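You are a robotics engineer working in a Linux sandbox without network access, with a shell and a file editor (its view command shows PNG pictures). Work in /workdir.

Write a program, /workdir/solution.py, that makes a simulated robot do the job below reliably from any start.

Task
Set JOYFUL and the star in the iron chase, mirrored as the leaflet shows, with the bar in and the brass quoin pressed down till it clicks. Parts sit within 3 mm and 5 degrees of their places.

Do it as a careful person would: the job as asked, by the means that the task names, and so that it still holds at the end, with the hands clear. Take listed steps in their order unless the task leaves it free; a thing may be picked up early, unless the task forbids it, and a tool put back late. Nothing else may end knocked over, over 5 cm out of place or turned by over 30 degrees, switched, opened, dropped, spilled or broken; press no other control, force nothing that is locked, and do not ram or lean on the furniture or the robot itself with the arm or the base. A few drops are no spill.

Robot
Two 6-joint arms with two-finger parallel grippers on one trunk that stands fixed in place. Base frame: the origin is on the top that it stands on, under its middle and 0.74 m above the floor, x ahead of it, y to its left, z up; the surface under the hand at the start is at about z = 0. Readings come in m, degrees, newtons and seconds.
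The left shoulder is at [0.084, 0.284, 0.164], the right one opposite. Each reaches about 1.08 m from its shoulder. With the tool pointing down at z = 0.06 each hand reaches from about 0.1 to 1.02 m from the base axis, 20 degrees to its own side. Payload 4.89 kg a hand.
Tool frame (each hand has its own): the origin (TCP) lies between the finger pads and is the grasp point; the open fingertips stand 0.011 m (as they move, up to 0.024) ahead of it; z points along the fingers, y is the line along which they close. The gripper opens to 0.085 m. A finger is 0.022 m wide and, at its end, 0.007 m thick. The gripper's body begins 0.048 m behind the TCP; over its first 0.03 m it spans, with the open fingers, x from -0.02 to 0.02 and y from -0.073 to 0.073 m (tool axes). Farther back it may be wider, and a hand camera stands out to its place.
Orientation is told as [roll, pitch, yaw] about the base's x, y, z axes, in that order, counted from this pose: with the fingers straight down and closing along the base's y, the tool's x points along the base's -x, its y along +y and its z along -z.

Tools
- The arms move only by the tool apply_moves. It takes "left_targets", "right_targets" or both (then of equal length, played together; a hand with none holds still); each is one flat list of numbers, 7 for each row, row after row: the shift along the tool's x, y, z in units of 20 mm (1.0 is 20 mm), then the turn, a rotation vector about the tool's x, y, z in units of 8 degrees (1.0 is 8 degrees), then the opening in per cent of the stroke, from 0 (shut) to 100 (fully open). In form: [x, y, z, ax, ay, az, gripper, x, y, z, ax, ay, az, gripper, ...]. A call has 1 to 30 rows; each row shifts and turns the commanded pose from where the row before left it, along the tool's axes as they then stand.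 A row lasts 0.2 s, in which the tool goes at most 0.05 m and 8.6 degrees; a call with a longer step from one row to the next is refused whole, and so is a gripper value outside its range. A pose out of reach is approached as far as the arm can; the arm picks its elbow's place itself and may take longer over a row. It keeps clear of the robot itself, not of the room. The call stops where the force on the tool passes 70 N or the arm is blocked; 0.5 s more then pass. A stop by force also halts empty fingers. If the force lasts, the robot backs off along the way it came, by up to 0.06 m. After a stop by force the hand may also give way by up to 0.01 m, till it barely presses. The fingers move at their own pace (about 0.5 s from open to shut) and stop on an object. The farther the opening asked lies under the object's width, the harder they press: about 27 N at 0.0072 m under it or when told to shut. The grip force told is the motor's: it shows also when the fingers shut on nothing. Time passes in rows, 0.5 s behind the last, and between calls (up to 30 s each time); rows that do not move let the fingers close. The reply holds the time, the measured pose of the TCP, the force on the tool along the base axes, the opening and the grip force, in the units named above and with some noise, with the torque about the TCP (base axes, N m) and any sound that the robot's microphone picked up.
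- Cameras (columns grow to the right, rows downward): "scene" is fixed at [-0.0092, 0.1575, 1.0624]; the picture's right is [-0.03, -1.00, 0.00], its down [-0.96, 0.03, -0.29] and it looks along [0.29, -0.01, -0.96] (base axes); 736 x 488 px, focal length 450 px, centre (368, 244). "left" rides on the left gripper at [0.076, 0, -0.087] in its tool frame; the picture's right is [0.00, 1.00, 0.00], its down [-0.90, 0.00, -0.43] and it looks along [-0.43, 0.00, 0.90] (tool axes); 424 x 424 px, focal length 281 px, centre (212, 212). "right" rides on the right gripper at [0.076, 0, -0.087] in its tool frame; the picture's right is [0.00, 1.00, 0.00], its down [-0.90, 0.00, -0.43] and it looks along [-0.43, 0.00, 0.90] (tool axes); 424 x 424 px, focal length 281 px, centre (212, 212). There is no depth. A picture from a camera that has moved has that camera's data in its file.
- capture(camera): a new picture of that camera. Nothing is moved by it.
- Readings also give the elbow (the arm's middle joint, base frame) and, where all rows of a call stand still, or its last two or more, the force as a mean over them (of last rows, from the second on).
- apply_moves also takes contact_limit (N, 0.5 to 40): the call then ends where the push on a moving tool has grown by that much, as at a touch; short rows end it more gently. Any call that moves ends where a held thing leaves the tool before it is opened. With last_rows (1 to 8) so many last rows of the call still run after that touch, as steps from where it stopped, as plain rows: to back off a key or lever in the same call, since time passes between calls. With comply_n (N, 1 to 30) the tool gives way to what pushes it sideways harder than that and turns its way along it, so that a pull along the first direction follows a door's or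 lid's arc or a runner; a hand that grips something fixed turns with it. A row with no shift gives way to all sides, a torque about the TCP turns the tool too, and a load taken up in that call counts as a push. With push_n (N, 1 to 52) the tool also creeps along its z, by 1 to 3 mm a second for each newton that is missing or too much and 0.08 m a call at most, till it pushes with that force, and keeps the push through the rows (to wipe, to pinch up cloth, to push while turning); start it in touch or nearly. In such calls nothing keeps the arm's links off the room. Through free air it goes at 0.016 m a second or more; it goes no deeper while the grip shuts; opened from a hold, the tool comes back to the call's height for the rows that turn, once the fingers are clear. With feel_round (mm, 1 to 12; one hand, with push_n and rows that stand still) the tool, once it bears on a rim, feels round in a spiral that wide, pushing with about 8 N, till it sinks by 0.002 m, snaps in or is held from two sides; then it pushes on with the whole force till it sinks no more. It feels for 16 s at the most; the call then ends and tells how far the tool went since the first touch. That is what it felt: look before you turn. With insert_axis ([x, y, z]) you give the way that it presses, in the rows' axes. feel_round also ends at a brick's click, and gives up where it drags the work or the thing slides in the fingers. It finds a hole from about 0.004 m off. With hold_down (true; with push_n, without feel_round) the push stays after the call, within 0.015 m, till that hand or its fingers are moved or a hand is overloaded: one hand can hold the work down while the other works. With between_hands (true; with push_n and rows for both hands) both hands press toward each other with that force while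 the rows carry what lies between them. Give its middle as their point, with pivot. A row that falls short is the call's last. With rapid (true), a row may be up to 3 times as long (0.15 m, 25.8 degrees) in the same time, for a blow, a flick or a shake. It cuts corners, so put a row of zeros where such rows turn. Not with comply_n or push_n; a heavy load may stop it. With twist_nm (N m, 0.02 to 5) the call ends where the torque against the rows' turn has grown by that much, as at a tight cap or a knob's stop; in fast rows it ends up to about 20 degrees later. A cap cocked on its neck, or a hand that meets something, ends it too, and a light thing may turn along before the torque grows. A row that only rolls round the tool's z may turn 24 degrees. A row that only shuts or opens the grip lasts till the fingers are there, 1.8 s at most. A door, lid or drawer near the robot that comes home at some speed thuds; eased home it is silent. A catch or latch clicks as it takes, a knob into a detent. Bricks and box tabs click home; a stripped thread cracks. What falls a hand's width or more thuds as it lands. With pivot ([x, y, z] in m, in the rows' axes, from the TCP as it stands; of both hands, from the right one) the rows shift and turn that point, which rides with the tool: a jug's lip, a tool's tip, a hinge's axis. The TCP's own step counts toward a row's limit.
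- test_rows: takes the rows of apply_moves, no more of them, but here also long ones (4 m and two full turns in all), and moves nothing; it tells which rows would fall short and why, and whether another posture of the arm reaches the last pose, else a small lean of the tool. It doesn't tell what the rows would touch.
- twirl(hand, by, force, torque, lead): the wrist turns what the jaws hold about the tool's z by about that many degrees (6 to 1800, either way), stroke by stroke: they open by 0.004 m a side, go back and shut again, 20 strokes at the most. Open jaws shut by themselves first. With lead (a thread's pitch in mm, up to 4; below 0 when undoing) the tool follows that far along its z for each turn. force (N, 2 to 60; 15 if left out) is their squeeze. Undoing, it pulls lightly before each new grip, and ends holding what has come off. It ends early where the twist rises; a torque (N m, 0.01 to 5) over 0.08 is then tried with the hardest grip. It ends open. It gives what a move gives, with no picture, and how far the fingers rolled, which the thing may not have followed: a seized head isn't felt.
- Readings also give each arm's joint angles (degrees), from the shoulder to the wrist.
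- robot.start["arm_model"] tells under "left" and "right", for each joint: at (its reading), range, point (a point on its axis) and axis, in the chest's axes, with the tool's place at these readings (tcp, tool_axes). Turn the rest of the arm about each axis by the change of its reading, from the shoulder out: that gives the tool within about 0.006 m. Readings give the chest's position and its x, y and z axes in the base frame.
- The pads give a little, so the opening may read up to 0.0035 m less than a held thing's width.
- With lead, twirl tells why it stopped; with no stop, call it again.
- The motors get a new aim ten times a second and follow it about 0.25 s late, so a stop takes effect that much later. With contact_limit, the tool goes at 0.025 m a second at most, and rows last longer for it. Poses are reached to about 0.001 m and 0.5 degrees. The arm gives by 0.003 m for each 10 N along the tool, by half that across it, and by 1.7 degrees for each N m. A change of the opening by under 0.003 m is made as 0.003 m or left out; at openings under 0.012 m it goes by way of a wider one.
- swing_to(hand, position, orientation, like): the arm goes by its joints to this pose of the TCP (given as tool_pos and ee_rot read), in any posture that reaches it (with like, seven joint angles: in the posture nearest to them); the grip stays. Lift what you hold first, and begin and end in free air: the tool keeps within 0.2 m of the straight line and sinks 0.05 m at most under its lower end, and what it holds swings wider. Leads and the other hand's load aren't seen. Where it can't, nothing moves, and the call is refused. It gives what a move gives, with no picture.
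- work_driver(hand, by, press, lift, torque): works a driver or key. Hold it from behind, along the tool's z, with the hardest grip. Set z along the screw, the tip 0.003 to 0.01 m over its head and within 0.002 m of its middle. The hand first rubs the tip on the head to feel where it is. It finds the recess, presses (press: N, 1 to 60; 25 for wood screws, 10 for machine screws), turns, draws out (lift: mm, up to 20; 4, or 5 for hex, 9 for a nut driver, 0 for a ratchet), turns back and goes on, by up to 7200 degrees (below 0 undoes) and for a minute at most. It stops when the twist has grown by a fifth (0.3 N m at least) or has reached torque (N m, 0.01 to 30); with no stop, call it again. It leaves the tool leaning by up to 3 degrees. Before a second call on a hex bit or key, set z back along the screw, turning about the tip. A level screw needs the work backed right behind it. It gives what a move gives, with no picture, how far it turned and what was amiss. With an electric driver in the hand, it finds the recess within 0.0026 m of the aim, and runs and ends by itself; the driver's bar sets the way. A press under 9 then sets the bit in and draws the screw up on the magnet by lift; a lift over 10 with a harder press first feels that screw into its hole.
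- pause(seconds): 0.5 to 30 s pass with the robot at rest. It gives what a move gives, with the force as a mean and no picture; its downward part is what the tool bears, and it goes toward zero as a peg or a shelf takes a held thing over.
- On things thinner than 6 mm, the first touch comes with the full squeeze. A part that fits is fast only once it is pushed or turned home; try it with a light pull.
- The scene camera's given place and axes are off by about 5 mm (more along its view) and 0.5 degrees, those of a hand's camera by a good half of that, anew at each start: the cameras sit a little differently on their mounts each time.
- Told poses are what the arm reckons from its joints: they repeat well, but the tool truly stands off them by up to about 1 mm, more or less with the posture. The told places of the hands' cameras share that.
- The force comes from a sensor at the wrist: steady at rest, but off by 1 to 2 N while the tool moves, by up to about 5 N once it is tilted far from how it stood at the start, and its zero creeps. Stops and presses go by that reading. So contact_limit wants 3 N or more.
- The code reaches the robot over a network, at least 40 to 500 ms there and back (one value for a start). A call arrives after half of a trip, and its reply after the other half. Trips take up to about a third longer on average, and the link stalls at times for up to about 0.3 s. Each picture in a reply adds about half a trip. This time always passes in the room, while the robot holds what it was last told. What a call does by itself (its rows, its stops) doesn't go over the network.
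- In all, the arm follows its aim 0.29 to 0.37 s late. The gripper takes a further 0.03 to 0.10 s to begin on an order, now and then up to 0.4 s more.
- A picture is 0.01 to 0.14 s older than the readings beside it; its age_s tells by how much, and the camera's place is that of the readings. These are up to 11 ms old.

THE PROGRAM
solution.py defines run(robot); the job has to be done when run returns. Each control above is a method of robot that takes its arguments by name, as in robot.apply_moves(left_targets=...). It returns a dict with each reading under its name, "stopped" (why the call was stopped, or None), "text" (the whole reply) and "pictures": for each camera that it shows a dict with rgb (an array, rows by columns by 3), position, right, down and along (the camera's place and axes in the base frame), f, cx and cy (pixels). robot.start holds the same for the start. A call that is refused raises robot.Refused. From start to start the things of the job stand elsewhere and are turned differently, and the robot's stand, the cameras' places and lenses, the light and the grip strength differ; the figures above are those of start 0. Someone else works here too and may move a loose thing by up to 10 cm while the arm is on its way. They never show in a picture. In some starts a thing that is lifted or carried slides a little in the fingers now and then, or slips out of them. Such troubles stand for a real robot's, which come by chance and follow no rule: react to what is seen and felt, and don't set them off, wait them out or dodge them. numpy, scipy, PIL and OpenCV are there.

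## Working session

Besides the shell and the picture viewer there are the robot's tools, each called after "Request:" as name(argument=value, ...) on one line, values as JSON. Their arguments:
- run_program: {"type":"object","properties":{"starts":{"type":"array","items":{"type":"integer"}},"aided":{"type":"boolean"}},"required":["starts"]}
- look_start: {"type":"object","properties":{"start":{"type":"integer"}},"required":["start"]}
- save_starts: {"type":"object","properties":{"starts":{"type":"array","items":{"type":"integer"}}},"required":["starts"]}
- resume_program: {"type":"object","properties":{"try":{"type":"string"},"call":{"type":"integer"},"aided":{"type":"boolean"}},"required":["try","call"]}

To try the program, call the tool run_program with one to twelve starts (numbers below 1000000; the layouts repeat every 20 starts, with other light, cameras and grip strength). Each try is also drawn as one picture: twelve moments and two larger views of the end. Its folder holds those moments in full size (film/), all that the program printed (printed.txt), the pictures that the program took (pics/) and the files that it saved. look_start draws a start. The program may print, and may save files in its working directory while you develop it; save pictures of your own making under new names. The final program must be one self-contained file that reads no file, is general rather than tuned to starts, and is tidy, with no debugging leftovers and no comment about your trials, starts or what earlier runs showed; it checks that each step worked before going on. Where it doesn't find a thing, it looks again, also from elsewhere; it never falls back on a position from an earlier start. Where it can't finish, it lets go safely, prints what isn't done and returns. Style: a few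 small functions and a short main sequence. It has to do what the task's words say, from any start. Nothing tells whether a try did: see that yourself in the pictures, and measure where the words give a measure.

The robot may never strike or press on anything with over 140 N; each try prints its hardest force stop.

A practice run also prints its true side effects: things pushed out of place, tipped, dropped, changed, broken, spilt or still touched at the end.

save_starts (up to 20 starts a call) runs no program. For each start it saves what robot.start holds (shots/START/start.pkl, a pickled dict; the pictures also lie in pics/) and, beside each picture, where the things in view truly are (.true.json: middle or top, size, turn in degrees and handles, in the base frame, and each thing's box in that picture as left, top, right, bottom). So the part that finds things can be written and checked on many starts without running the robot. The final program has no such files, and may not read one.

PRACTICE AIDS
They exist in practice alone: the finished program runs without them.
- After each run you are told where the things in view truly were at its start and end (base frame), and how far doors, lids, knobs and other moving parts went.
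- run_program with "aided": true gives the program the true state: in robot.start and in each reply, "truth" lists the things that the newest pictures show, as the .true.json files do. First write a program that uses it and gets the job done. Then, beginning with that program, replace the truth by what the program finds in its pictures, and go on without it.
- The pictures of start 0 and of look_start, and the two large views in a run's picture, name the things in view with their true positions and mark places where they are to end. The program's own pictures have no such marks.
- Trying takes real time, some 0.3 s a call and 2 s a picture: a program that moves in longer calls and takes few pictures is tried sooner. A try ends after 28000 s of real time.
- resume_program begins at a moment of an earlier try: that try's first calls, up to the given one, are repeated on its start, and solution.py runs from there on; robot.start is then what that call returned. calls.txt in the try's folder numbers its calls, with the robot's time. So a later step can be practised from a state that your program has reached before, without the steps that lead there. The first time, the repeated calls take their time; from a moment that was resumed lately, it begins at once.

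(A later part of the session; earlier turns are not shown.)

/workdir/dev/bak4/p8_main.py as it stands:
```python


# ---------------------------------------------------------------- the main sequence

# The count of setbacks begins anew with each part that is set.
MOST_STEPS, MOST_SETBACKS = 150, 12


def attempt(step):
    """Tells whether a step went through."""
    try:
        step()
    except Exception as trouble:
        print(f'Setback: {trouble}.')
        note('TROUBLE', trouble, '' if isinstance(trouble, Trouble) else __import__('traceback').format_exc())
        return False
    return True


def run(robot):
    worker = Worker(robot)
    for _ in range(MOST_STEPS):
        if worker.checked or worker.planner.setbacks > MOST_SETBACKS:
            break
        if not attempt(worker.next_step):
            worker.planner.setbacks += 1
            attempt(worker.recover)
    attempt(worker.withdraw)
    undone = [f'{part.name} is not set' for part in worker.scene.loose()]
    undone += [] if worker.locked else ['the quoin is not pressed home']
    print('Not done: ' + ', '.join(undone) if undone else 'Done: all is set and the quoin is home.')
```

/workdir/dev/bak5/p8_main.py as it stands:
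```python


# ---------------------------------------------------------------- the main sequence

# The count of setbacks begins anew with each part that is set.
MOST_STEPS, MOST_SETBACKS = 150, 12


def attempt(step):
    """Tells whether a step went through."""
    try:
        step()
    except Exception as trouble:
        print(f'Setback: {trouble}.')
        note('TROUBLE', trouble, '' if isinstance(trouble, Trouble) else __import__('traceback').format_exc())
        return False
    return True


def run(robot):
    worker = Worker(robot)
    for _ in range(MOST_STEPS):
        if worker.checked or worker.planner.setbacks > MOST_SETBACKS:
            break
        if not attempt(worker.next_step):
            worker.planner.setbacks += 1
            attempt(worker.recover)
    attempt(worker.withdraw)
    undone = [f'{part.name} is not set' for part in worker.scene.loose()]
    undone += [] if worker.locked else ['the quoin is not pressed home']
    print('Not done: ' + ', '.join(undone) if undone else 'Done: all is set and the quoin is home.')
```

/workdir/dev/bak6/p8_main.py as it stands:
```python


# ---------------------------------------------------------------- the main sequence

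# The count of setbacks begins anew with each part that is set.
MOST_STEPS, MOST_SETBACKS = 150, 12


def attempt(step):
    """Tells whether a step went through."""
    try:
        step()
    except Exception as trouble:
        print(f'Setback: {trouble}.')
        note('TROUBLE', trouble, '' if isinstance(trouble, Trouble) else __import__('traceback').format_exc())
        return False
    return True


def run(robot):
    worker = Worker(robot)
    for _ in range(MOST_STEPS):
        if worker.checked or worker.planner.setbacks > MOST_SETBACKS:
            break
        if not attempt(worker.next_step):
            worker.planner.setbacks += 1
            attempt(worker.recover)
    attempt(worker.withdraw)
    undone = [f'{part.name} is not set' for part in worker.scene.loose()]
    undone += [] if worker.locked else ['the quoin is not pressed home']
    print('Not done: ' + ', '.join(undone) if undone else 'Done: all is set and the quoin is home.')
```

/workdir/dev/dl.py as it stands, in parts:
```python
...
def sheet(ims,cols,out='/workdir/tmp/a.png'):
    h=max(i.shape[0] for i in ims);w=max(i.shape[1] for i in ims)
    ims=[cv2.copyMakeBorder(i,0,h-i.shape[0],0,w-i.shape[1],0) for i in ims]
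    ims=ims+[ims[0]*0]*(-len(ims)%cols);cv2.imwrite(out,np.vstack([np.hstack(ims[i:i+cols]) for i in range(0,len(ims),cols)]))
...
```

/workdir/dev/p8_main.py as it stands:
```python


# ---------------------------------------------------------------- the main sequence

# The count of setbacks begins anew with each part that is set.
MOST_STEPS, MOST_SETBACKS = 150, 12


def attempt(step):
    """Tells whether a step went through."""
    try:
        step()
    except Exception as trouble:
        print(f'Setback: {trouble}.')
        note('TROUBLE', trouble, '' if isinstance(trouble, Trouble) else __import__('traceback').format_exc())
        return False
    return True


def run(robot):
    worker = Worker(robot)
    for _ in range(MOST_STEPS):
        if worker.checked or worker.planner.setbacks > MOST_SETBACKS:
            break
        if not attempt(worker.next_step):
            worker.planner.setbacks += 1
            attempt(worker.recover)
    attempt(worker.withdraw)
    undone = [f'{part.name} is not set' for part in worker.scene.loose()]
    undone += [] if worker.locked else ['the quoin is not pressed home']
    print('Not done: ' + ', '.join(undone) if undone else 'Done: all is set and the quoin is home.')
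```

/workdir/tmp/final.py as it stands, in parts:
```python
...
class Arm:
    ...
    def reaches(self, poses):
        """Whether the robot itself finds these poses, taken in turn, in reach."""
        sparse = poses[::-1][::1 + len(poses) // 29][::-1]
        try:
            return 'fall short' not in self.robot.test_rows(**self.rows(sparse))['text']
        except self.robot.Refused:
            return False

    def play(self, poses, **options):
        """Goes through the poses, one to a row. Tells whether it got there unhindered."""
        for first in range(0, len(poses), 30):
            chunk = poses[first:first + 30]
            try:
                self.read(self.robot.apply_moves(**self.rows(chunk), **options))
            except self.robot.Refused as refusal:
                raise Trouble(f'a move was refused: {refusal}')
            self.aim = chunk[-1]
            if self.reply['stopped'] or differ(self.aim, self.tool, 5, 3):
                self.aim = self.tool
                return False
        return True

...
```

View /workdir/tmp/a.png

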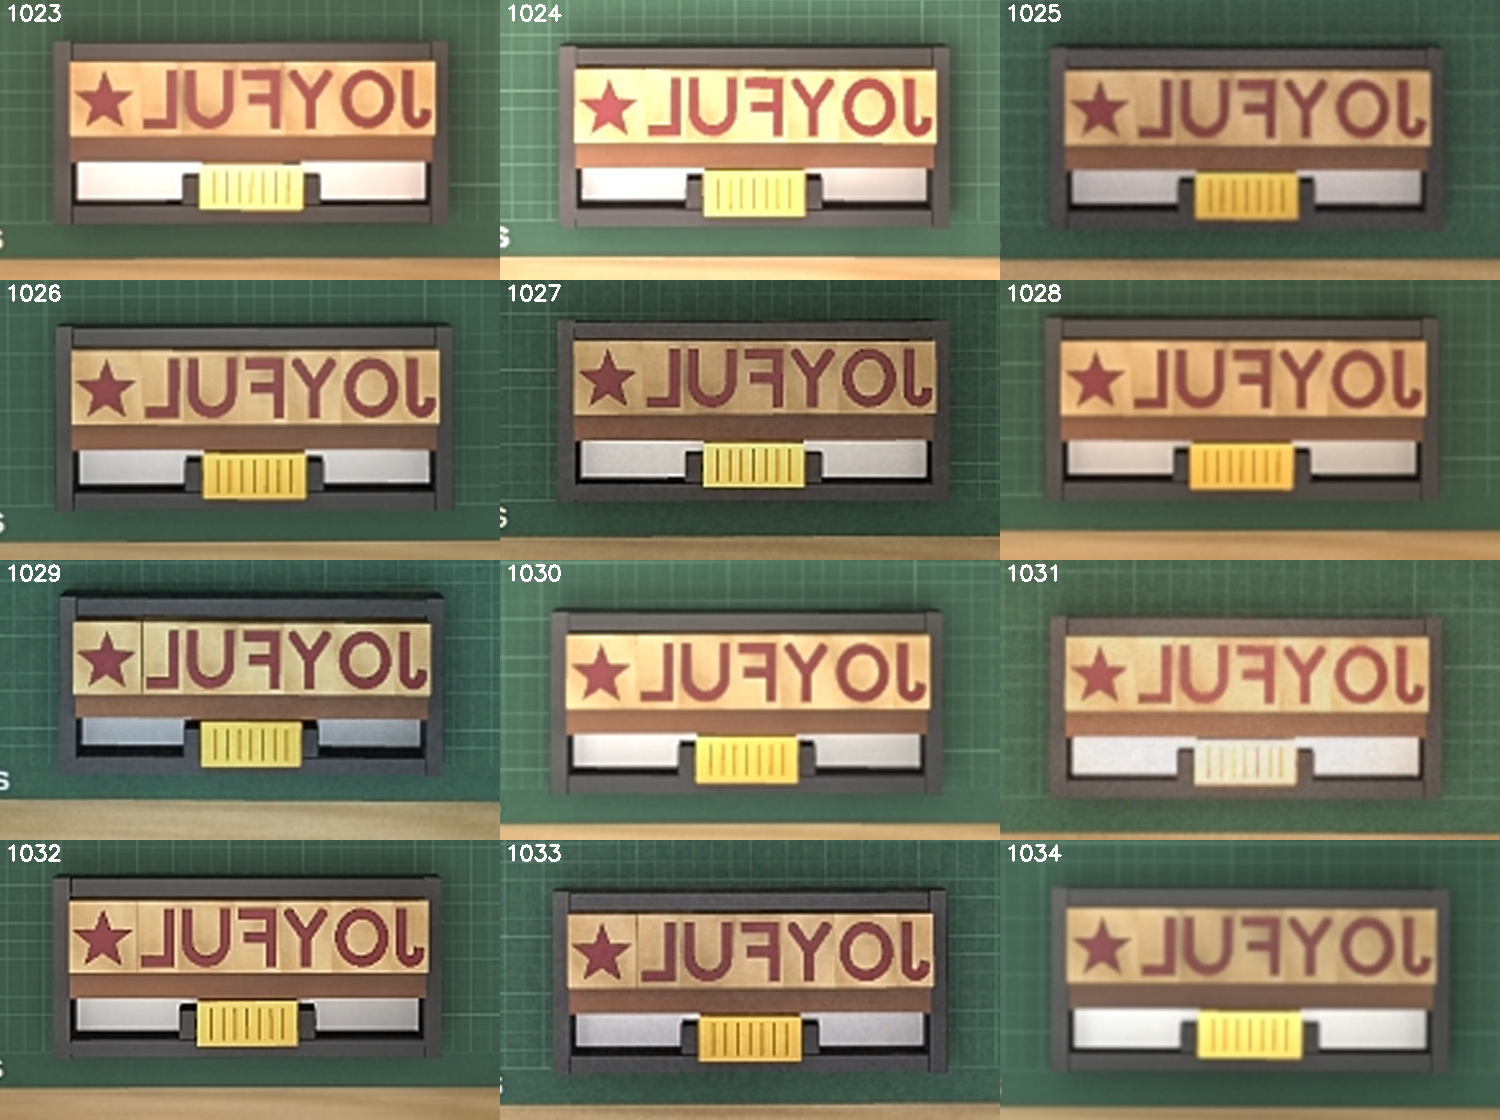

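Request:
run_program(starts=[1035,1036,1037,1038,1040,1041,1042,2006,2010,2011,2014,2015])

```text
start 1035: the program ran to its end; ended at 573 s after 362 calls; force stops 0; side effects: none; picture: runs/041_start1035/film.png
truly, at the start (base frame, m): letter j block middle [0.353, 0.079, 0.02], turned 7.0 degrees; letter o block middle [0.255, -0.356, 0.02], turned -22.0 degrees; letter y block middle [0.21, 0.123, 0.02], turned 25.0 degrees; letter f block middle [0.325, -0.34, 0.02], turned -10.0 degrees; letter u block middle [0.42, 0.15, 0.016], turned -77.0 degrees; letter l block middle [0.388, -0.313, 0.02], turned 29.0 degrees; star block middle [0.364, 0.027, 0.02], turned -175.0 degrees; spacing bar middle [0.403, -0.125, 0.017], turned -90.0 degrees; brass quoin middle [0.34, -0.22, 0.019], turned 92.0 degrees; greeting in type leaflet middle [0.576, -0.07, 0.133], turned -93.0 degrees; envelope pack middle [0.62, 0.365, 0.01], turned -83.0 degrees; letterpress board middle [0.315, -0.125, 0.004], turned -90.0 degrees; iron chase middle [0.265, -0.125, 0.017], turned -90.0 degrees; jute twine middle [0.63, -0.555, 0.037], turned 90.0 degrees
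truly, at the end (base frame, m): letter j block middle [0.283, -0.207, 0.025], turned -90.0 degrees; letter o block middle [0.283, -0.182, 0.025], turned 90.0 degrees; letter y block middle [0.283, -0.154, 0.025], turned -90.0 degrees; letter f block middle [0.283, -0.13, 0.025], turned -90.0 degrees; letter u block middle [0.283, -0.104, 0.025], turned -90.0 degrees; letter l block middle [0.283, -0.08, 0.025], turned -90.0 degrees; star block middle [0.283, -0.053, 0.025], turned -90.0 degrees; spacing bar middle [0.258, -0.125, 0.022], turned -90.0 degrees; brass quoin middle [0.24, -0.125, 0.024], turned 90.0 degrees; greeting in type leaflet middle [0.576, -0.07, 0.133], turned -93.0 degrees
Done: all is set and the quoin is home.

start 1036: the program ran to its end; ended at 616 s after 398 calls; force stops 0; side effects: none; picture: runs/041_start1036/film.png
truly, at the start (base frame, m): letter j block middle [0.342, 0.174, 0.02], turned 179.0 degrees; letter o block middle [0.25, -0.267, 0.02], turned -85.0 degrees; letter y block middle [0.205, 0.125, 0.02], turned 168.0 degrees; letter f block middle [0.432, -0.204, 0.02], turned -28.0 degrees; letter u block middle [0.221, 0.203, 0.02], turned -41.0 degrees; letter l block middle [0.303, -0.164, 0.02], turned -94.0 degrees; star block middle [0.355, 0.096, 0.02], turned 46.0 degrees; spacing bar middle [0.403, -0.025, 0.017], turned -90.0 degrees; brass quoin middle [0.351, -0.025, 0.019], turned -90.0 degrees; greeting in type leaflet middle [0.576, 0.048, 0.133], turned -93.0 degrees; letterpress board middle [0.315, -0.025, 0.004], turned -90.0 degrees; envelope pack middle [0.62, 0.465, 0.01], turned -83.0 degrees; iron chase middle [0.265, -0.025, 0.017], turned -90.0 degrees
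truly, at the end (base frame, m): letter j block middle [0.283, -0.107, 0.025], turned -90.0 degrees; letter o block middle [0.283, -0.082, 0.025], turned -90.0 degrees; letter y block middle [0.283, -0.054, 0.025], turned -90.0 degrees; letter f block middle [0.283, -0.03, 0.025], turned -90.0 degrees; letter u block middle [0.283, -0.005, 0.025], turned -90.0 degrees; letter l block middle [0.283, 0.02, 0.025], turned -90.0 degrees; star block middle [0.283, 0.047, 0.025], turned -90.0 degrees; spacing bar middle [0.258, -0.026, 0.022], turned -90.0 degrees; brass quoin middle [0.24, -0.025, 0.024], turned -90.0 degrees; greeting in type leaflet middle [0.576, 0.048, 0.133], turned -93.0 degrees
Setback: J does not lie where it was seen.
Done: all is set and the quoin is home.

start 1037: the program ran to its end; ended at 651 s after 347 calls; force stops 0; side effects: none; picture: runs/041_start1037/film.png
truly, at the start (base frame, m): letter j block middle [0.365, -0.027, 0.02], turned 168.0 degrees; letter o block middle [0.408, -0.334, 0.02], turned -163.0 degrees; letter y block middle [0.245, 0.07, 0.02], turned 80.0 degrees; letter f block middle [0.362, -0.097, 0.02], turned -91.0 degrees; letter u block middle [0.315, 0.175, 0.02], turned -44.0 degrees; letter l block middle [0.422, -0.27, 0.02], turned -34.0 degrees; star block middle [0.359, 0.037, 0.02], turned 94.0 degrees; spacing bar middle [0.403, -0.075, 0.017], turned -90.0 degrees; brass quoin middle [0.312, 0.1, 0.019], turned 90.0 degrees; greeting in type leaflet middle [0.569, 0.032, 0.133], turned -91.0 degrees; envelope pack middle [0.62, 0.415, 0.01], turned -83.0 degrees; letterpress board middle [0.315, -0.075, 0.004], turned -90.0 degrees; iron chase middle [0.265, -0.075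, 0.017], turned -90.0 degrees
truly, at the end (base frame, m): letter j block middle [0.283, -0.157, 0.025], turned -90.0 degrees; letter o block middle [0.283, -0.132, 0.025], turned -90.0 degrees; letter y block middle [0.283, -0.104, 0.025], turned -90.0 degrees; letter f block middle [0.283, -0.08, 0.025], turned -90.0 degrees; letter u block middle [0.283, -0.055, 0.025], turned -90.0 degrees; letter l block middle [0.283, -0.03, 0.025], turned -90.0 degrees; star block middle [0.283, -0.003, 0.025], turned -90.0 degrees; spacing bar middle [0.258, -0.075, 0.022], turned -90.0 degrees; brass quoin middle [0.24, -0.075, 0.024], turned 90.0 degrees; greeting in type leaflet middle [0.569, 0.032, 0.133], turned -91.0 degrees
Done: all is set and the quoin is home.

start 1038: the program ran to its end; ended at 642 s after 361 calls; force stops 0; side effects: none; picture: runs/041_start1038/film.png
truly, at the start (base frame, m): letter j block middle [0.298, 0.187, 0.02], turned -43.0 degrees; letter o block middle [0.133, -0.185, 0.017], turned -102.0 degrees; letter y block middle [0.158, 0.13, 0.02], turned -157.0 degrees; letter f block middle [0.274, -0.189, 0.02], turned 29.0 degrees; letter u block middle [0.327, 0.247, 0.017], turned 171.0 degrees; letter l block middle [0.297, -0.072, 0.02], turned 86.0 degrees; star block middle [0.326, 0.095, 0.02], turned 88.0 degrees; spacing bar middle [0.353, -0.025, 0.017], turned -90.0 degrees; brass quoin middle [0.383, 0.107, 0.019], turned -143.0 degrees; greeting in type leaflet middle [0.533, -0.061, 0.133], turned -90.0 degrees; envelope pack middle [0.57, 0.465, 0.01], turned -83.0 degrees; letterpress board middle [0.265, -0.025, 0.004], turned -90.0 degrees
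truly, at the end (base frame, m): letter j block middle [0.233, -0.107, 0.025], turned -90.0 degrees; letter o block middle [0.233, -0.083, 0.025], turned -90.0 degrees; letter y block middle [0.233, -0.054, 0.025], turned -90.0 degrees; letter f block middle [0.233, -0.03, 0.025], turned -90.0 degrees; letter u block middle [0.233, -0.005, 0.025], turned -90.0 degrees; letter l block middle [0.233, 0.02, 0.025], turned -90.0 degrees; star block middle [0.233, 0.047, 0.025], turned -90.0 degrees; spacing bar middle [0.208, -0.025, 0.022], turned -90.0 degrees; brass quoin middle [0.19, -0.025, 0.024], turned -90.0 degrees; greeting in type leaflet middle [0.533, -0.061, 0.133], turned -90.0 degrees; jute twine middle [0.58, -0.455, 0.037], turned 90.0 degrees
Done: all is set and the quoin is home.

start 1040: the program ran to its end; ended at 557 s after 366 calls; force stops 0; side effects: none; picture: runs/041_start1040/film.png
truly, at the start (base frame, m): letter j block middle [0.296, 0.043, 0.02], turned 55.0 degrees; letter o block middle [0.399, -0.26, 0.016], turned -177.0 degrees; letter f block middle [0.249, -0.22, 0.02], turned -99.0 degrees; letter u block middle [0.265, 0.2, 0.02], turned -113.0 degrees; letter l block middle [0.364, 0.115, 0.02], turned -70.0 degrees; star block middle [0.28, 0.115, 0.02], turned -60.0 degrees; spacing bar middle [0.353, -0.025, 0.017], turned -90.0 degrees; brass quoin middle [0.319, -0.088, 0.019], turned 83.0 degrees; greeting in type leaflet middle [0.54, 0.027, 0.133], turned -94.0 degrees; letterpress board middle [0.265, -0.025, 0.004], turned -90.0 degrees; iron chase middle [0.215, -0.025, 0.017], turned -90.0 degrees; envelope pack middle [0.57, 0.465, 0.01], turned -83.0 degrees
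truly, at the end (base frame, m): letter j block middle [0.234, -0.107, 0.025], turned -90.0 degrees; letter o block middle [0.234, -0.082, 0.025], turned -90.0 degrees; letter y block middle [0.234, -0.054, 0.025], turned -90.0 degrees; letter f block middle [0.234, -0.03, 0.025], turned -90.0 degrees; letter u block middle [0.234, -0.005, 0.025], turned -90.0 degrees; letter l block middle [0.234, 0.02, 0.025], turned -90.0 degrees; star block middle [0.234, 0.047, 0.025], turned -90.0 degrees; spacing bar middle [0.209, -0.025, 0.022], turned -90.0 degrees; brass quoin middle [0.19, -0.025, 0.024], turned 90.0 degrees; jute twine middle [0.58, -0.455, 0.037], turned 90.0 degrees; greeting in type leaflet middle [0.54, 0.027, 0.133], turned -94.0 degrees
Done: all is set and the quoin is home.

start 1041: the program ran to its end; ended at 665 s after 411 calls; force stops 0; side effects: none; picture: runs/041_start1041/film.png
truly, at the start (base frame, m): letter j block middle [0.366, 0.07, 0.02], turned 32.0 degrees; letter o block middle [0.227, -0.286, 0.02], turned -90.0 degrees; letter y block middle [0.139, 0.092, 0.018], turned -123.0 degrees; letter f block middle [0.322, -0.321, 0.02], turned 59.0 degrees; letter u block middle [0.135, 0.029, 0.017], turned 80.0 degrees; letter l block middle [0.362, -0.242, 0.02], turned 66.0 degrees; star block middle [0.308, 0.01, 0.02], turned 107.0 degrees; spacing bar middle [0.329, -0.125, 0.017], turned -61.0 degrees; brass quoin middle [0.358, 0.01, 0.019], turned 80.0 degrees; greeting in type leaflet middle [0.538, -0.1, 0.133], turned -95.0 degrees; envelope pack middle [0.57, 0.365, 0.01], turned -83.0 degrees; letterpress board middle [0.265, -0.125, 0.004], turned -90.0 degrees
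truly, at the end (base frame, m): letter j block middle [0.233, -0.207, 0.025], turned -90.0 degrees; letter o block middle [0.233, -0.182, 0.025], turned -90.0 degrees; letter y block middle [0.233, -0.154, 0.025], turned -90.0 degrees; letter f block middle [0.233, -0.13, 0.025], turned -90.0 degrees; letter u block middle [0.233, -0.105, 0.025], turned -90.0 degrees; letter l block middle [0.233, -0.08, 0.025], turned -90.0 degrees; star block middle [0.233, -0.053, 0.025], turned -90.0 degrees; spacing bar middle [0.208, -0.125, 0.022], turned -90.0 degrees; brass quoin middle [0.19, -0.125, 0.024], turned 90.0 degrees; greeting in type leaflet middle [0.538, -0.1, 0.133], turned -95.0 degrees; envelope pack middle [0.57, 0.365, 0.01], turned -83.0 degrees
Setback: the left arm did not get there: stopped in row 18 (left hand): the held thing left the tool; the commanded pose is now the measured one.
Done: all is set and the quoin is home.

start 1042: the program ran to its end; ended at 586 s after 343 calls; force stops 0; side effects: none; picture: runs/041_start1042/film.png
truly, at the start (base frame, m): letter j block middle [0.431, -0.001, 0.02], turned 72.0 degrees; letter o block middle [0.184, -0.226, 0.017], turned -90.0 degrees; letter y block middle [0.222, 0.14, 0.02], turned -101.0 degrees; letter f block middle [0.325, -0.24, 0.02], turned -10.0 degrees; letter u block middle [0.403, 0.246, 0.017], turned 31.0 degrees; letter l block middle [0.382, -0.236, 0.02], turned 68.0 degrees; star block middle [0.42, -0.151, 0.02], turned -56.0 degrees; spacing bar middle [0.363, -0.014, 0.017], turned -104.0 degrees; brass quoin middle [0.313, -0.189, 0.019], turned 174.0 degrees; greeting in type leaflet middle [0.606, 0.02, 0.133], turned -88.0 degrees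; jute twine middle [0.63, -0.455, 0.037], turned 90.0 degrees; envelope pack middle [0.62, 0.465, 0.01], turned -83.0 degrees; letterpress board middle [0.315, -0.025, 0.004], turned -90.0 degrees
truly, at the end (base frame, m): letter j block middle [0.284, -0.107, 0.025], turned -90.0 degrees; letter o block middle [0.284, -0.082, 0.025], turned -90.0 degrees; letter y block middle [0.284, -0.054, 0.025], turned -90.0 degrees; letter f block middle [0.284, -0.03, 0.025], turned -90.0 degrees; letter u block middle [0.284, -0.004, 0.025], turned -90.0 degrees; letter l block middle [0.284, 0.02, 0.025], turned -90.0 degrees; star block middle [0.284, 0.047, 0.025], turned -90.0 degrees; spacing bar middle [0.259, -0.025, 0.022], turned -90.0 degrees; brass quoin middle [0.24, -0.025, 0.024], turned -90.0 degrees
Done: all is set and the quoin is home.

start 2006: the program ran to its end; ended at 520 s after 370 calls; force stops 0; side effects: none; picture: runs/041_start2006/film.png
truly, at the start (base frame, m): letter j block middle [0.254, 0.077, 0.02], turned 162.0 degrees; letter o block middle [0.116, -0.261, 0.02], turned -14.0 degrees; letter y block middle [0.232, 0.163, 0.02], turned -35.0 degrees; letter f block middle [0.344, -0.29, 0.017], turned 86.0 degrees; letter u block middle [0.14, 0.171, 0.02], turned -132.0 degrees; letter l block middle [0.254, -0.233, 0.02], turned -155.0 degrees; star block middle [0.25, 0.01, 0.02], turned -93.0 degrees; spacing bar middle [0.303, -0.075, 0.017], turned -90.0 degrees; brass quoin middle [0.251, -0.075, 0.019], turned -90.0 degrees; greeting in type leaflet middle [0.483, 0.053, 0.133], turned -94.0 degrees; envelope pack middle [0.52, 0.415, 0.01], turned -83.0 degrees
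truly, at the end (base frame, m): letter j block middle [0.183, -0.157, 0.025], turned -90.0 degrees; letter o block middle [0.183, -0.132, 0.025], turned -90.0 degrees; letter y block middle [0.183, -0.104, 0.025], turned -90.0 degrees; letter f block middle [0.183, -0.08, 0.025], turned -90.0 degrees; letter u block middle [0.183, -0.055, 0.025], turned -90.0 degrees; letter l block middle [0.184, -0.03, 0.025], turned -90.0 degrees; star block middle [0.184, -0.003, 0.025], turned -90.0 degrees; spacing bar middle [0.158, -0.075, 0.022], turned -90.0 degrees; brass quoin middle [0.14, -0.075, 0.024], turned -90.0 degrees; greeting in type leaflet middle [0.483, 0.053, 0.133], turned -94.0 degrees
Done: all is set and the quoin is home.

start 2010: the program ran to its end; ended at 1065 s after 724 calls; force stops 0; side effects: none; picture: runs/041_start2010/film.png
truly, at the start (base frame, m): letter j block middle [0.463, -0.021, 0.009], turned -90.0 degrees; letter o block middle [0.223, -0.423, 0.02], turned 6.0 degrees; letter y block middle [0.207, 0.002, 0.02], turned -67.0 degrees; letter f block middle [0.325, -0.325, 0.02], turned -170.0 degrees; letter u block middle [0.337, 0.076, 0.02], turned -178.0 degrees; letter l block middle [0.419, -0.379, 0.02], turned -120.0 degrees; star block middle [0.302, 0.015, 0.02], turned -136.0 degrees; spacing bar middle [0.403, -0.175, 0.017], turned -90.0 degrees; brass quoin middle [0.349, -0.093, 0.019], turned 88.0 degrees; jute twine middle [0.63, -0.605, 0.037], turned 90.0 degrees; greeting in type leaflet middle [0.589, -0.164, 0.133], turned -84.0 degrees; envelope pack middle [0.62, 0.315, 0.01], turned -83.0 degrees
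truly, at the end (base frame, m): letter j block middle [0.292, -0.257, 0.025], turned -90.0 degrees; letter o block middle [0.292, -0.232, 0.025], turned 90.0 degrees; letter y block middle [0.292, -0.204, 0.025], turned -90.0 degrees; letter f block middle [0.292, -0.18, 0.025], turned -90.0 degrees; letter u block middle [0.292, -0.154, 0.025], turned -90.0 degrees; letter l block middle [0.292, -0.13, 0.025], turned -90.0 degrees; star block middle [0.292, -0.103, 0.025], turned -90.0 degrees; spacing bar middle [0.265, -0.175, 0.02], turned -90.0 degrees; brass quoin middle [0.351, -0.093, 0.019], turned 88.0 degrees; greeting in type leaflet middle [0.589, -0.164, 0.133], turned -84.0 degrees
Setback: star does not lie where it was seen.
Setback: the right arm did not get there: stopped in row 5 (right hand): the held thing left the tool; the commanded pose is now the measured one.
Setback: the right arm did not get there: stopped in row 11 (right hand): the held thing left the tool; the commanded pose is now the measured one.
Setback: bar does not close up.
Setback: bar does not close up.
Setback: bar does not close up.
Setback: bar does not close up.
Setback: bar does not close up.
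Setback: bar does not close up.
Setback: bar does not close up.
Setback: bar does not close up.
Setback: bar does not close up.
Setback: bar does not close up.
Setback: bar does not close up.
Setback: bar does not close up.
Setback: bar does not close up.
Not done: quoin is not set, the quoin is not pressed home

start 2011: the program ran to its end; ended at 679 s after 445 calls; force stops 0; side effects: none; picture: runs/041_start2011/film.png
truly, at the start (base frame, m): letter j block middle [0.296, 0.127, 0.02], turned -16.0 degrees; letter o block middle [0.383, -0.307, 0.02], turned -164.0 degrees; letter y block middle [0.245, 0.07, 0.02], turned 80.0 degrees; letter f block middle [0.457, -0.28, 0.012], turned -142.0 degrees; letter u block middle [0.237, 0.155, 0.02], turned -21.0 degrees; letter l block middle [0.326, -0.244, 0.02], turned 177.0 degrees; star block middle [0.359, 0.052, 0.02], turned -65.0 degrees; spacing bar middle [0.447, 0.016, 0.009], turned -92.0 degrees; brass quoin middle [0.351, -0.075, 0.019], turned -90.0 degrees; greeting in type leaflet middle [0.586, -0.107, 0.133], turned -95.0 degrees; envelope pack middle [0.62, 0.415, 0.01], turned -83.0 degrees; letterpress board middle [0.315, -0.075, 0.004], turned -90.0 degrees; iron chase middle [0.265, -0.075, 0.017], turned -90.0 degrees
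truly, at the end (base frame, m): letter j block middle [0.284, -0.156, 0.025], turned -90.0 degrees; letter y block middle [0.284, -0.104, 0.025], turned -90.0 degrees; letter l block middle [0.284, -0.03, 0.025], turned -90.0 degrees; star block middle [0.284, -0.002, 0.025], turned -90.0 degrees; spacing bar middle [0.259, -0.075, 0.022], turned -90.0 degrees; brass quoin middle [0.24, -0.075, 0.024], turned -90.0 degrees; greeting in type leaflet middle [0.586, -0.107, 0.133], turned -95.0 degrees
Setback: the fingers did not close on U.
Done: all is set and the quoin is home.

start 2014: the program ran to its end; ended at 531 s after 367 calls; force stops 0; side effects: none; picture: runs/041_start2014/film.png
truly, at the start (base frame, m): letter j block middle [0.414, -0.162, 0.02], turned -11.0 degrees; letter o block middle [0.222, -0.285, 0.02], turned -32.0 degrees; letter y block middle [0.185, 0.062, 0.017], turned 46.0 degrees; letter f block middle [0.362, -0.283, 0.02], turned 45.0 degrees; letter u block middle [0.294, 0.17, 0.02], turned 93.0 degrees; letter l block middle [0.364, -0.228, 0.02], turned 72.0 degrees; star block middle [0.392, 0.061, 0.02], turned 176.0 degrees; spacing bar middle [0.454, -0.267, 0.009], turned 93.0 degrees; brass quoin middle [0.315, 0.07, 0.019], turned -16.0 degrees; greeting in type leaflet middle [0.601, -0.076, 0.133], turned -90.0 degrees; envelope pack middle [0.62, 0.415, 0.01], turned -83.0 degrees; letterpress board middle [0.315, -0.075, 0.004], turned -90.0 degrees; iron chase middle [0.265, -0.075, 0.017], turned -90.0 degrees; jute twine middle [0.63, -0.505, 0.037], turned 90.0 degrees
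truly, at the end (base frame, m): letter j block middle [0.283, -0.157, 0.025], turned -90.0 degrees; letter o block middle [0.283, -0.132, 0.025], turned -90.0 degrees; letter y block middle [0.283, -0.104, 0.025], turned -90.0 degrees; letter f block middle [0.283, -0.08, 0.025], turned -90.0 degrees; letter u block middle [0.283, -0.054, 0.025], turned -90.0 degrees; letter l block middle [0.283, -0.029, 0.025], turned -90.0 degrees; star block middle [0.283, -0.002, 0.025], turned -90.0 degrees; spacing bar middle [0.258, -0.075, 0.022], turned 90.0 degrees; brass quoin middle [0.24, -0.075, 0.024], turned -89.0 degrees; greeting in type leaflet middle [0.601, -0.076, 0.133], turned -90.0 degrees
Done: all is set and the quoin is home.

start 2015: the program ran to its end; ended at 609 s after 346 calls; force stops 0; side effects: none; picture: runs/041_start2015/film.png
truly, at the start (base frame, m): letter j block middle [0.353, 0.079, 0.02], turned 7.0 degrees; letter o block middle [0.255, -0.356, 0.02], turned -22.0 degrees; letter y block middle [0.21, 0.123, 0.02], turned 25.0 degrees; letter f block middle [0.325, -0.34, 0.02], turned -10.0 degrees; letter u block middle [0.42, 0.15, 0.016], turned -77.0 degrees; letter l block middle [0.388, -0.313, 0.02], turned 29.0 degrees; star block middle [0.364, 0.027, 0.02], turned -175.0 degrees; spacing bar middle [0.403, -0.125, 0.017], turned -90.0 degrees; brass quoin middle [0.34, -0.22, 0.019], turned 92.0 degrees; envelope pack middle [0.62, 0.365, 0.01], turned -83.0 degrees; greeting in type leaflet middle [0.576, -0.07, 0.133], turned -93.0 degrees; jute twine middle [0.63, -0.555, 0.037], turned 90.0 degrees
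truly, at the end (base frame, m): letter j block middle [0.283, -0.207, 0.025], turned -90.0 degrees; letter o block middle [0.283, -0.182, 0.025], turned 90.0 degrees; letter y block middle [0.283, -0.154, 0.025], turned -90.0 degrees; letter f block middle [0.283, -0.13, 0.025], turned -90.0 degrees; letter u block middle [0.283, -0.105, 0.025], turned -90.0 degrees; letter l block middle [0.284, -0.08, 0.025], turned -90.0 degrees; star block middle [0.284, -0.053, 0.025], turned -90.0 degrees; spacing bar middle [0.258, -0.125, 0.022], turned -90.0 degrees; brass quoin middle [0.24, -0.125, 0.024], turned 90.0 degrees; greeting in type leaflet middle [0.576, -0.07, 0.133], turned -93.0 degrees; envelope pack middle [0.62, 0.365, 0.01], turned -83.0 degrees
Done: all is set and the quoin is home.
```

```bash
cd /workdir/runs/041_start2010; ls pics/*.png | xargs -n1 basename | tr '\n' ' '; echo; awk '{print $1,$2,$4}' calls.txt | sed -n '300,480p' | tr '\n' ';' | sed 's/apply_moves/m/g;s/test_rows/t/g'; cat ../../dev/x_run.py ../../dev/build.sh; cat ../../dev/x_gremlin.py
```

```text
000_left.png 000_right.png 000_scene.png 006_scene.png 010_right.png 018_left.png 023_left.png 027_left.png 032_left.png 040_right.png 045_right.png 049_right.png 054_right.png 060_right.png 064_right.png 069_right.png 077_right.png 084_right.png 094_right.png 107_right.png 116_right.png 128_right.png 137_right.png 141_right.png 151_right.png 158_right.png 167_right.png 171_right.png 181_right.png 188_right.png 197_right.png 202_right.png 213_right.png 219_right.png 228_right.png 232_right.png 242_right.png 248_right.png 257_right.png 261_right.png 271_right.png 277_right.png 286_right.png 290_right.png 300_right.png 306_right.png 314_right.png 318_right.png 322_right.png 328_right.png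 342_right.png 346_right.png 351_right.png 357_right.png 365_right.png 370_right.png 380_right.png 386_right.png 395_right.png 401_right.png 415_right.png 419_right.png 423_right.png 429_right.png 444_right.png 448_right.png 452_right.png 457_right.png 472_right.png 476_right.png 480_right.png 485_right.png 500_right.png 504_right.png 508_right.png 513_right.png 528_right.png 532_right.png 536_right.png 541_right.png 556_right.png 560_right.png 564_right.png 570_right.png 584_right.png 588_right.png 592_right.png 598_right.png 612_right.png 616_right.png 620_right.png 626_right.png 640_right.png 644_right.png 648_right.png 653_right.png 668_right.png 672_right.png 676_right.png 681_right.png 696_right.png 700_right.png 704_right.png 709_right.png 724_right.png 728_right.png 732_right.png 737_right.png 751_right.png 755_right.png 759_right.png 765_right.png 
300 426.5 m;301 426.6 t;302 429.8 m;303 430.9 pause;304 431.0 capture;305 431.1 t;306 433.1 m;307 434.2 pause;308 434.2 capture;309 434.3 t;310 436.4 m;311 437.4 pause;312 437.5 capture;313 441.4 t;314 442.7 m;315 442.8 t;316 447.9 m;317 448.9 pause;318 449.0 capture;319 450.5 m;320 452.9 m;321 454.5 m;322 456.2 m;323 456.2 t;324 458.9 m;325 459.9 pause;326 460.0 capture;327 461.9 m;328 463.9 m;329 464.9 pause;330 465.0 capture;331 466.5 m;332 467.5 m;333 469.9 m;334 471.2 m;335 472.6 m;336 474.3 m;337 475.3 m;338 477.6 m;339 478.6 pause;340 478.7 capture;341 479.9 m;342 480.1 t;343 486.3 m;344 487.4 pause;345 487.4 capture;346 489.3 m;347 492.1 m;348 493.1 m;349 494.2 m;350 495.2 m;351 496.9 m;352 499.5 m;353 500.6 pause;354 500.6 capture;355 501.5 t;356 502.5 m;357 502.6 t;358 508.5 m;359 509.6 pause;360 509.6 capture;361 511.1 m;362 513.4 m;363 514.4 m;364 516.0 m;365 516.2 t;366 518.6 m;367 519.5 m;368 521.1 m;369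 522.5 m;370 522.6 t;371 528.1 m;372 529.1 pause;373 529.2 capture;374 529.3 t;375 531.4 m;376 532.4 pause;377 532.5 capture;378 532.6 t;379 534.6 m;380 535.7 pause;381 535.8 capture;382 542.4 m;383 542.5 t;384 546.5 m;385 547.6 pause;386 547.6 capture;387 549.5 m;388 552.3 m;389 553.4 m;390 554.4 m;391 560.1 m;392 561.5 m;393 564.2 m;394 565.0 m;395 566.5 m;396 567.5 m;397 567.6 t;398 571.7 m;399 572.7 pause;400 572.8 capture;401 572.9 t;402 575.0 m;403 576.0 pause;404 576.1 capture;405 576.2 t;406 578.2 m;407 579.3 pause;408 579.4 capture;409 582.2 m;410 582.3 t;411 586.3 m;412 587.4 pause;413 587.4 capture;414 589.3 m;415 592.1 m;416 593.1 m;417 594.2 m;418 599.8 m;419 601.2 m;420 603.9 m;421 604.7 m;422 606.4 m;423 607.4 m;424 607.5 t;425 611.1 m;426 612.2 pause;427 612.3 capture;428 612.4 t;429 614.4 m;430 615.5 pause;431 615.5 capture;432 615.6 t;433 617.7 m;434 618.8 pause;435 618.8 capture;436 622.2 m;437 622.3 t;438 626.5 m;439 627.6 pause;440 627.6 capture;441 629.5 m;442 632.1 m;443 633.1 m;444 634.2 m;445 639.8 m;446 640.9 m;447 643.5 m;448 644.3 m;449 645.8 m;450 646.8 m;451 646.9 t;452 651.0 m;453 652.0 pause;454 652.1 capture;455 652.2 t;456 654.2 m;457 655.3 pause;458 655.4 capture;459 655.5 t;460 657.5 m;461 658.6 pause;462 658.6 capture;463 664.2 m;464 664.3 t;465 668.3 m;466 669.4 pause;467 669.4 capture;468 671.3 m;469 674.1 m;470 675.2 m;471 676.2 m;472 681.8 m;473 682.9 m;474 685.5 m;475 686.3 m;476 688.0 m;477 689.0 m;478 689.1 t;479 693.2 m;480 694.2 pause;

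def note(*args):
    import time
    with open('log.txt', 'a') as f, np.printoptions(precision=2, suppress=True, linewidth=250):
        print('%4.0f' % (time.time() - T0), *args, file=f)


_run, MOST_SETBACKS = run, 7


def run(robot):
    import time, pickle, traceback
    global T0
    T0 = time.time()
    record, look, init, W = [], Arm.look, Worker.__init__, []

    def spy(arm):
        view, worker = look(arm), W[0]
        s = worker.scene
        record.append(dict(rgb=view.rgb.astype('u1'), told=view.pose, f=view.focal, corr=np.eye(4), tool=arm.tool, gap=arm.gap, side=arm.side,
                           held=worker.held and worker.held.name, hold=worker.hold, tag=traceback.extract_stack()[-2].name,
                           poses={t.name: t.pose for t in [s.board, s.leaflet, s.chase, *s.parts]}, seats={p.name: p.seat for p in s.parts}))
        note('LOOK', len(record) - 1, record[-1]['tag'])
        return view
    Arm.look = spy
    Worker.__init__ = lambda self, robot: (init(self, robot), W.append(self))[0]
    try:
        _run(robot)
    finally:
        pickle.dump(record, open('record.pkl', 'wb'))
#!/bin/bash
# usage: build.sh [extra files]; joins the pieces into solution.py
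cd /workdir; cat dev/p[1-9]_*.py "$@" > solution.py; python -m py_compile solution.py && wc -l solution.py


DROP, TURN_BAR = 0.2, 0.5
MOST_SETBACKS = 12
_run2 = run


def run(robot):
    rng = np.random.default_rng(int(robot.start['pictures']['scene']['rgb'].sum()))
    travel, advance, state = Worker.try_travel, Worker.advance, dict(turn='bar' if rng.random() < TURN_BAR else 'quoin', drops=0, safe=False)

    def try_travel(self, goal):
        if self.held and not state['safe'] and state['drops'] < 4 and rng.random() < DROP * (2 if self.held.name in ('bar', 'quoin') else 1):
            arm = self.arm
            way = next(self.planner.ways(arm, arm.aim, goal, arm.gap, self.held, self.hold), None)
            if way and arm.reaches(way):
                state['drops'] += 1
                way += [goal] * 3
                k = max(1, int(rng.random() ** 0.5 * (len(way) - 2)))
                arm.play(way[:k]); arm.opening = arm.gap + 12; arm.play(way[k:k + 2]); arm.grip(0)
                note('GREMLIN dropped', self.held.name, (arm.tool @ self.hold)[:3, 3], 'chase', self.scene.chase.pose[:3, 3])
                raise Trouble('gremlin')
        return travel(self, goal)

    def adv(self, part):
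        if part.name == state['turn'] and rolls_needed(part, part.pose) == 0:
            state['turn'], state['safe'] = False, True
            try:
                for r in (1, 2)[:1 + (part.name == 'bar')]:
                    tr = self.plan(part, list(self.planner.rests(part, r)))
                    if not (tr and self.pick(part, tr)): break
                    self.lay(part, tr.goal)
                    note('GREMLIN rolled', part.name, r)
            finally:
                state['safe'] = False
            raise Trouble('gremlin')
        return advance(self, part)
    Worker.try_travel, Worker.advance = try_travel, adv
    _run2(robot)
```

View /workdir/runs/041_start2010/film.png

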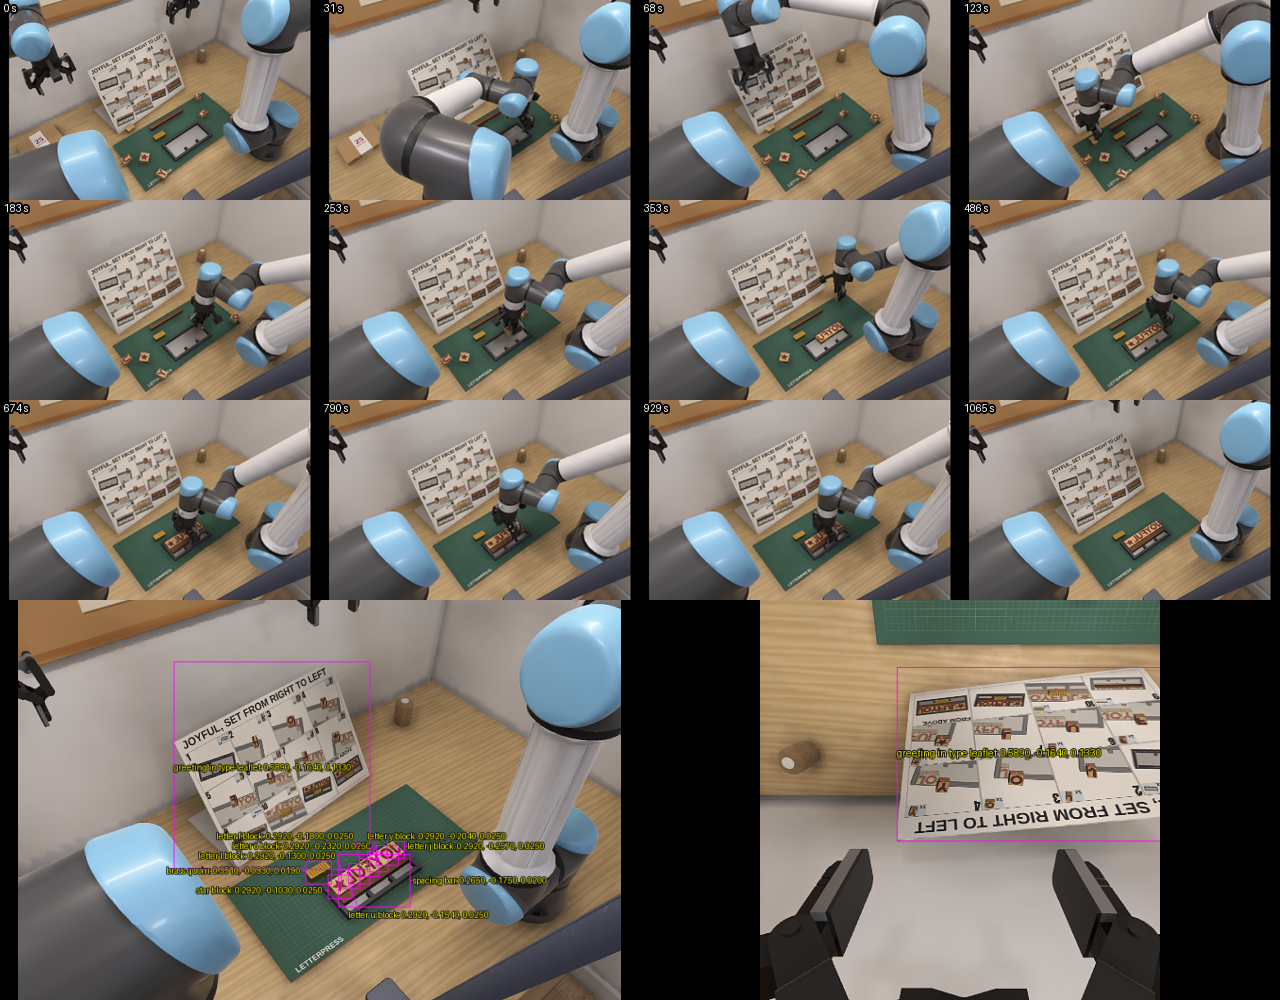

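```bash
cd /workdir/dev; python - <<'E'
from dl import *
ims=[]
for n in (386,395,401,415,419,423,429,457,765):
    im=cv2.imread(f'/workdir/runs/041_start2010/pics/{n}_right.png')[::-1,::-1]
    im=cv2.resize(im,None,fx=1.2,fy=1.2,interpolation=cv2.INTER_CUBIC);cv2.putText(im,str(n),(5,25),0,.8,(255,255,255),2);ims.append(im)
sheet(ims,3)
E
```

```text
(no output)
```

View /workdir/tmp/a.png

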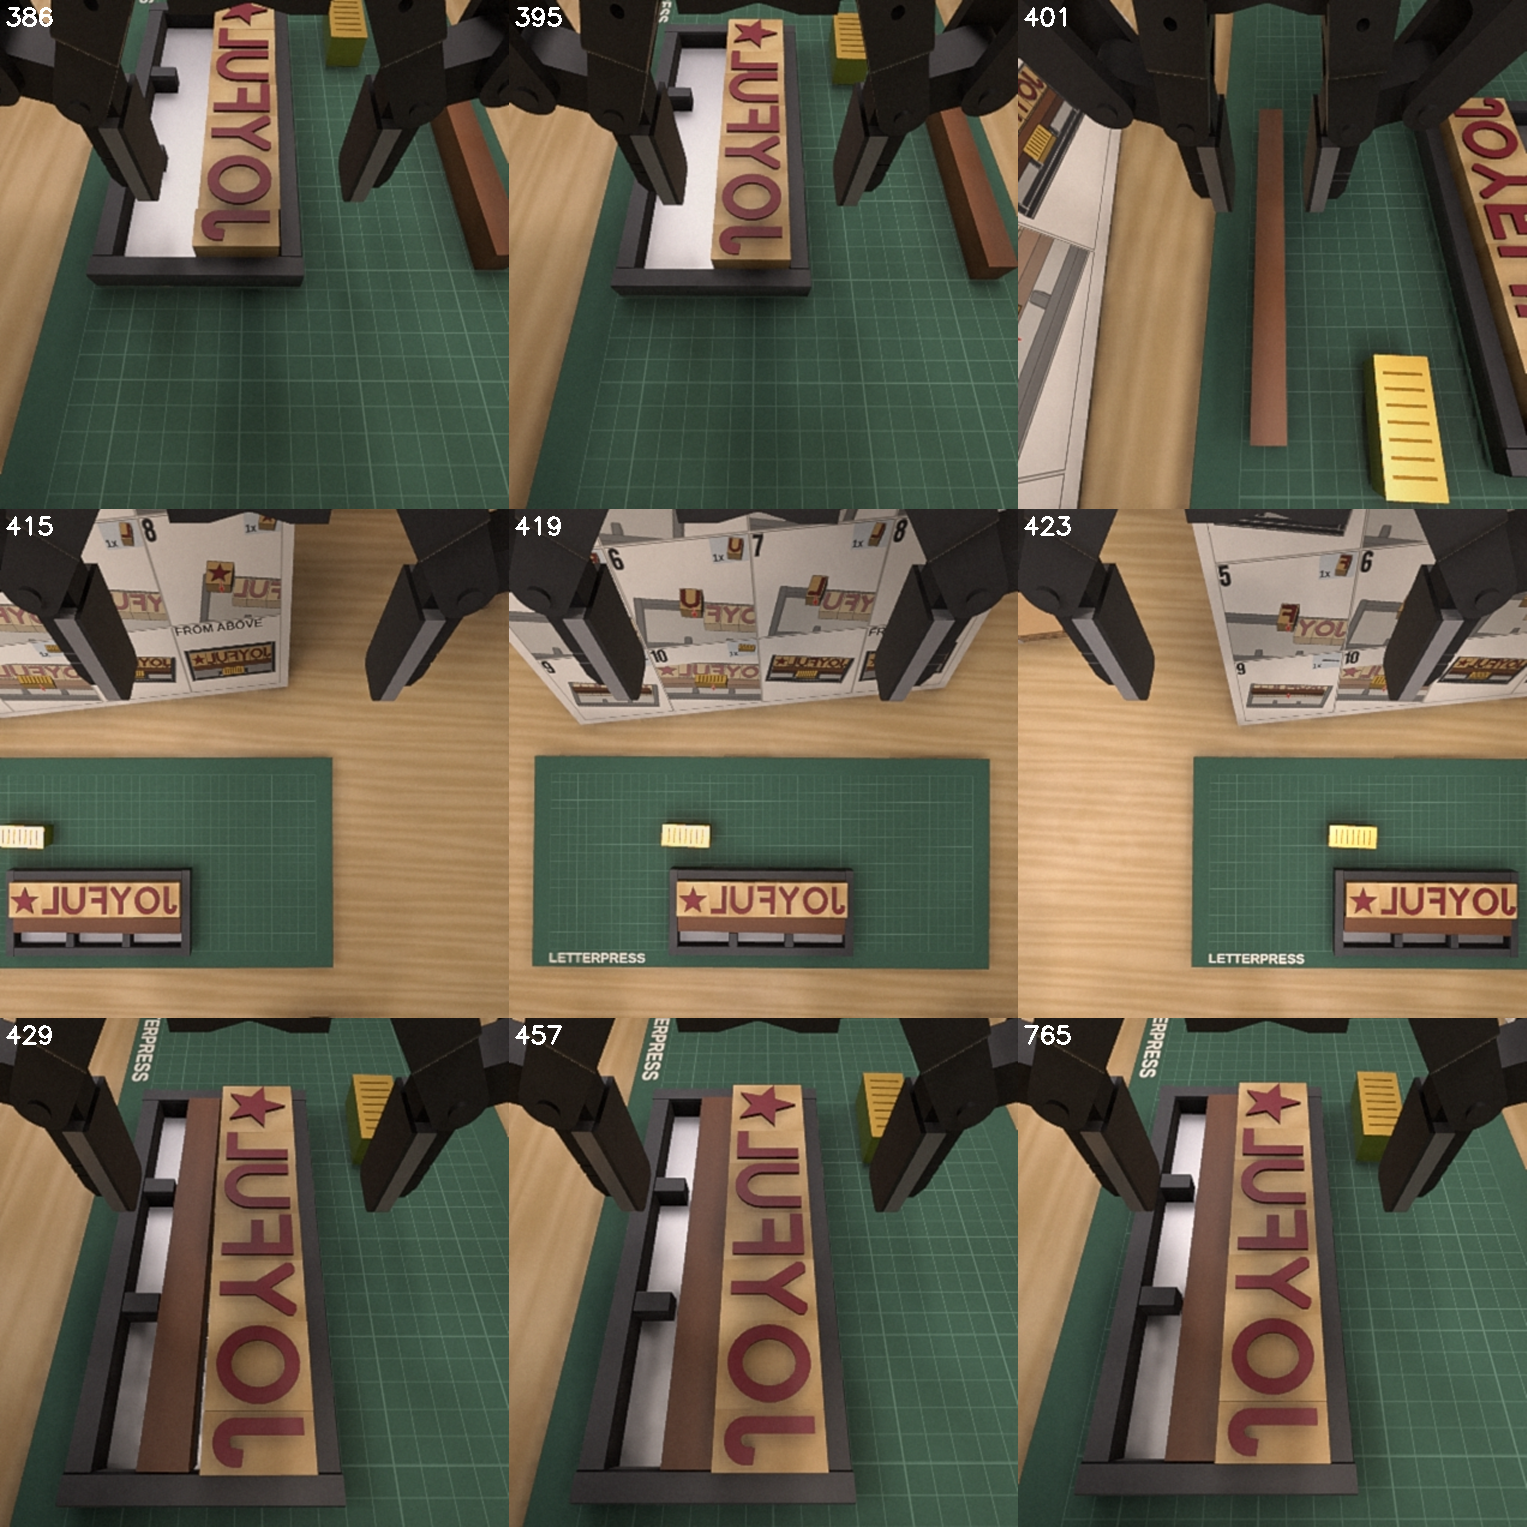

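```bash
cd /workdir/runs; grep -c 'close up' */printed.txt | grep -v ':0'; grep -h 'squeeze bar' 03[4-9]*/log.txt | awk '{printf "%.1f\n",$4}' | sort -n | uniq -c; cat ../dev/ed.py ../dev/lg.sh
```

```text
041_start2010/printed.txt:13
     40 59.5
     17 59.6
     17 59.7
      4 59.9
      4 60.0
      5 60.1
      4 60.2
P1,P2,P3,P4,P5,P6,P7,P8=('/workdir/dev/'+f for f in('p1_geometry.py','p2_shapes.py','p3_track.py','p4_find.py','p5_arm.py','p6_plan.py','p7_work.py','p8_main.py'))
def sub(p,old,new):
    s=open(p).read();assert s.count(old)==1,(p,old,s.count(old));open(p,'w').write(s.replace(old,new))
def cut(p,start,end,new):
    s=open(p).read();assert s.count(start)==1,(p,start,s.count(start));i=s.index(start);j=s.index(end,i) if end else len(s);open(p,'w').write(s[:i]+new+s[j:])
#!/bin/bash
# lg.sh pattern [grep regex]
for d in /workdir/runs/$1; do echo "== $(basename $d)"; grep -E "${2:-.}" $d/log.txt | sed 's/stopped in row [0-9]* ([a-z ]*): /STOP /; s/the force on the tool changed.*//; s/  */ /g; s/\[ /[/g; s/ \]/]/g' | cut -c1-${W:-190}; done
```

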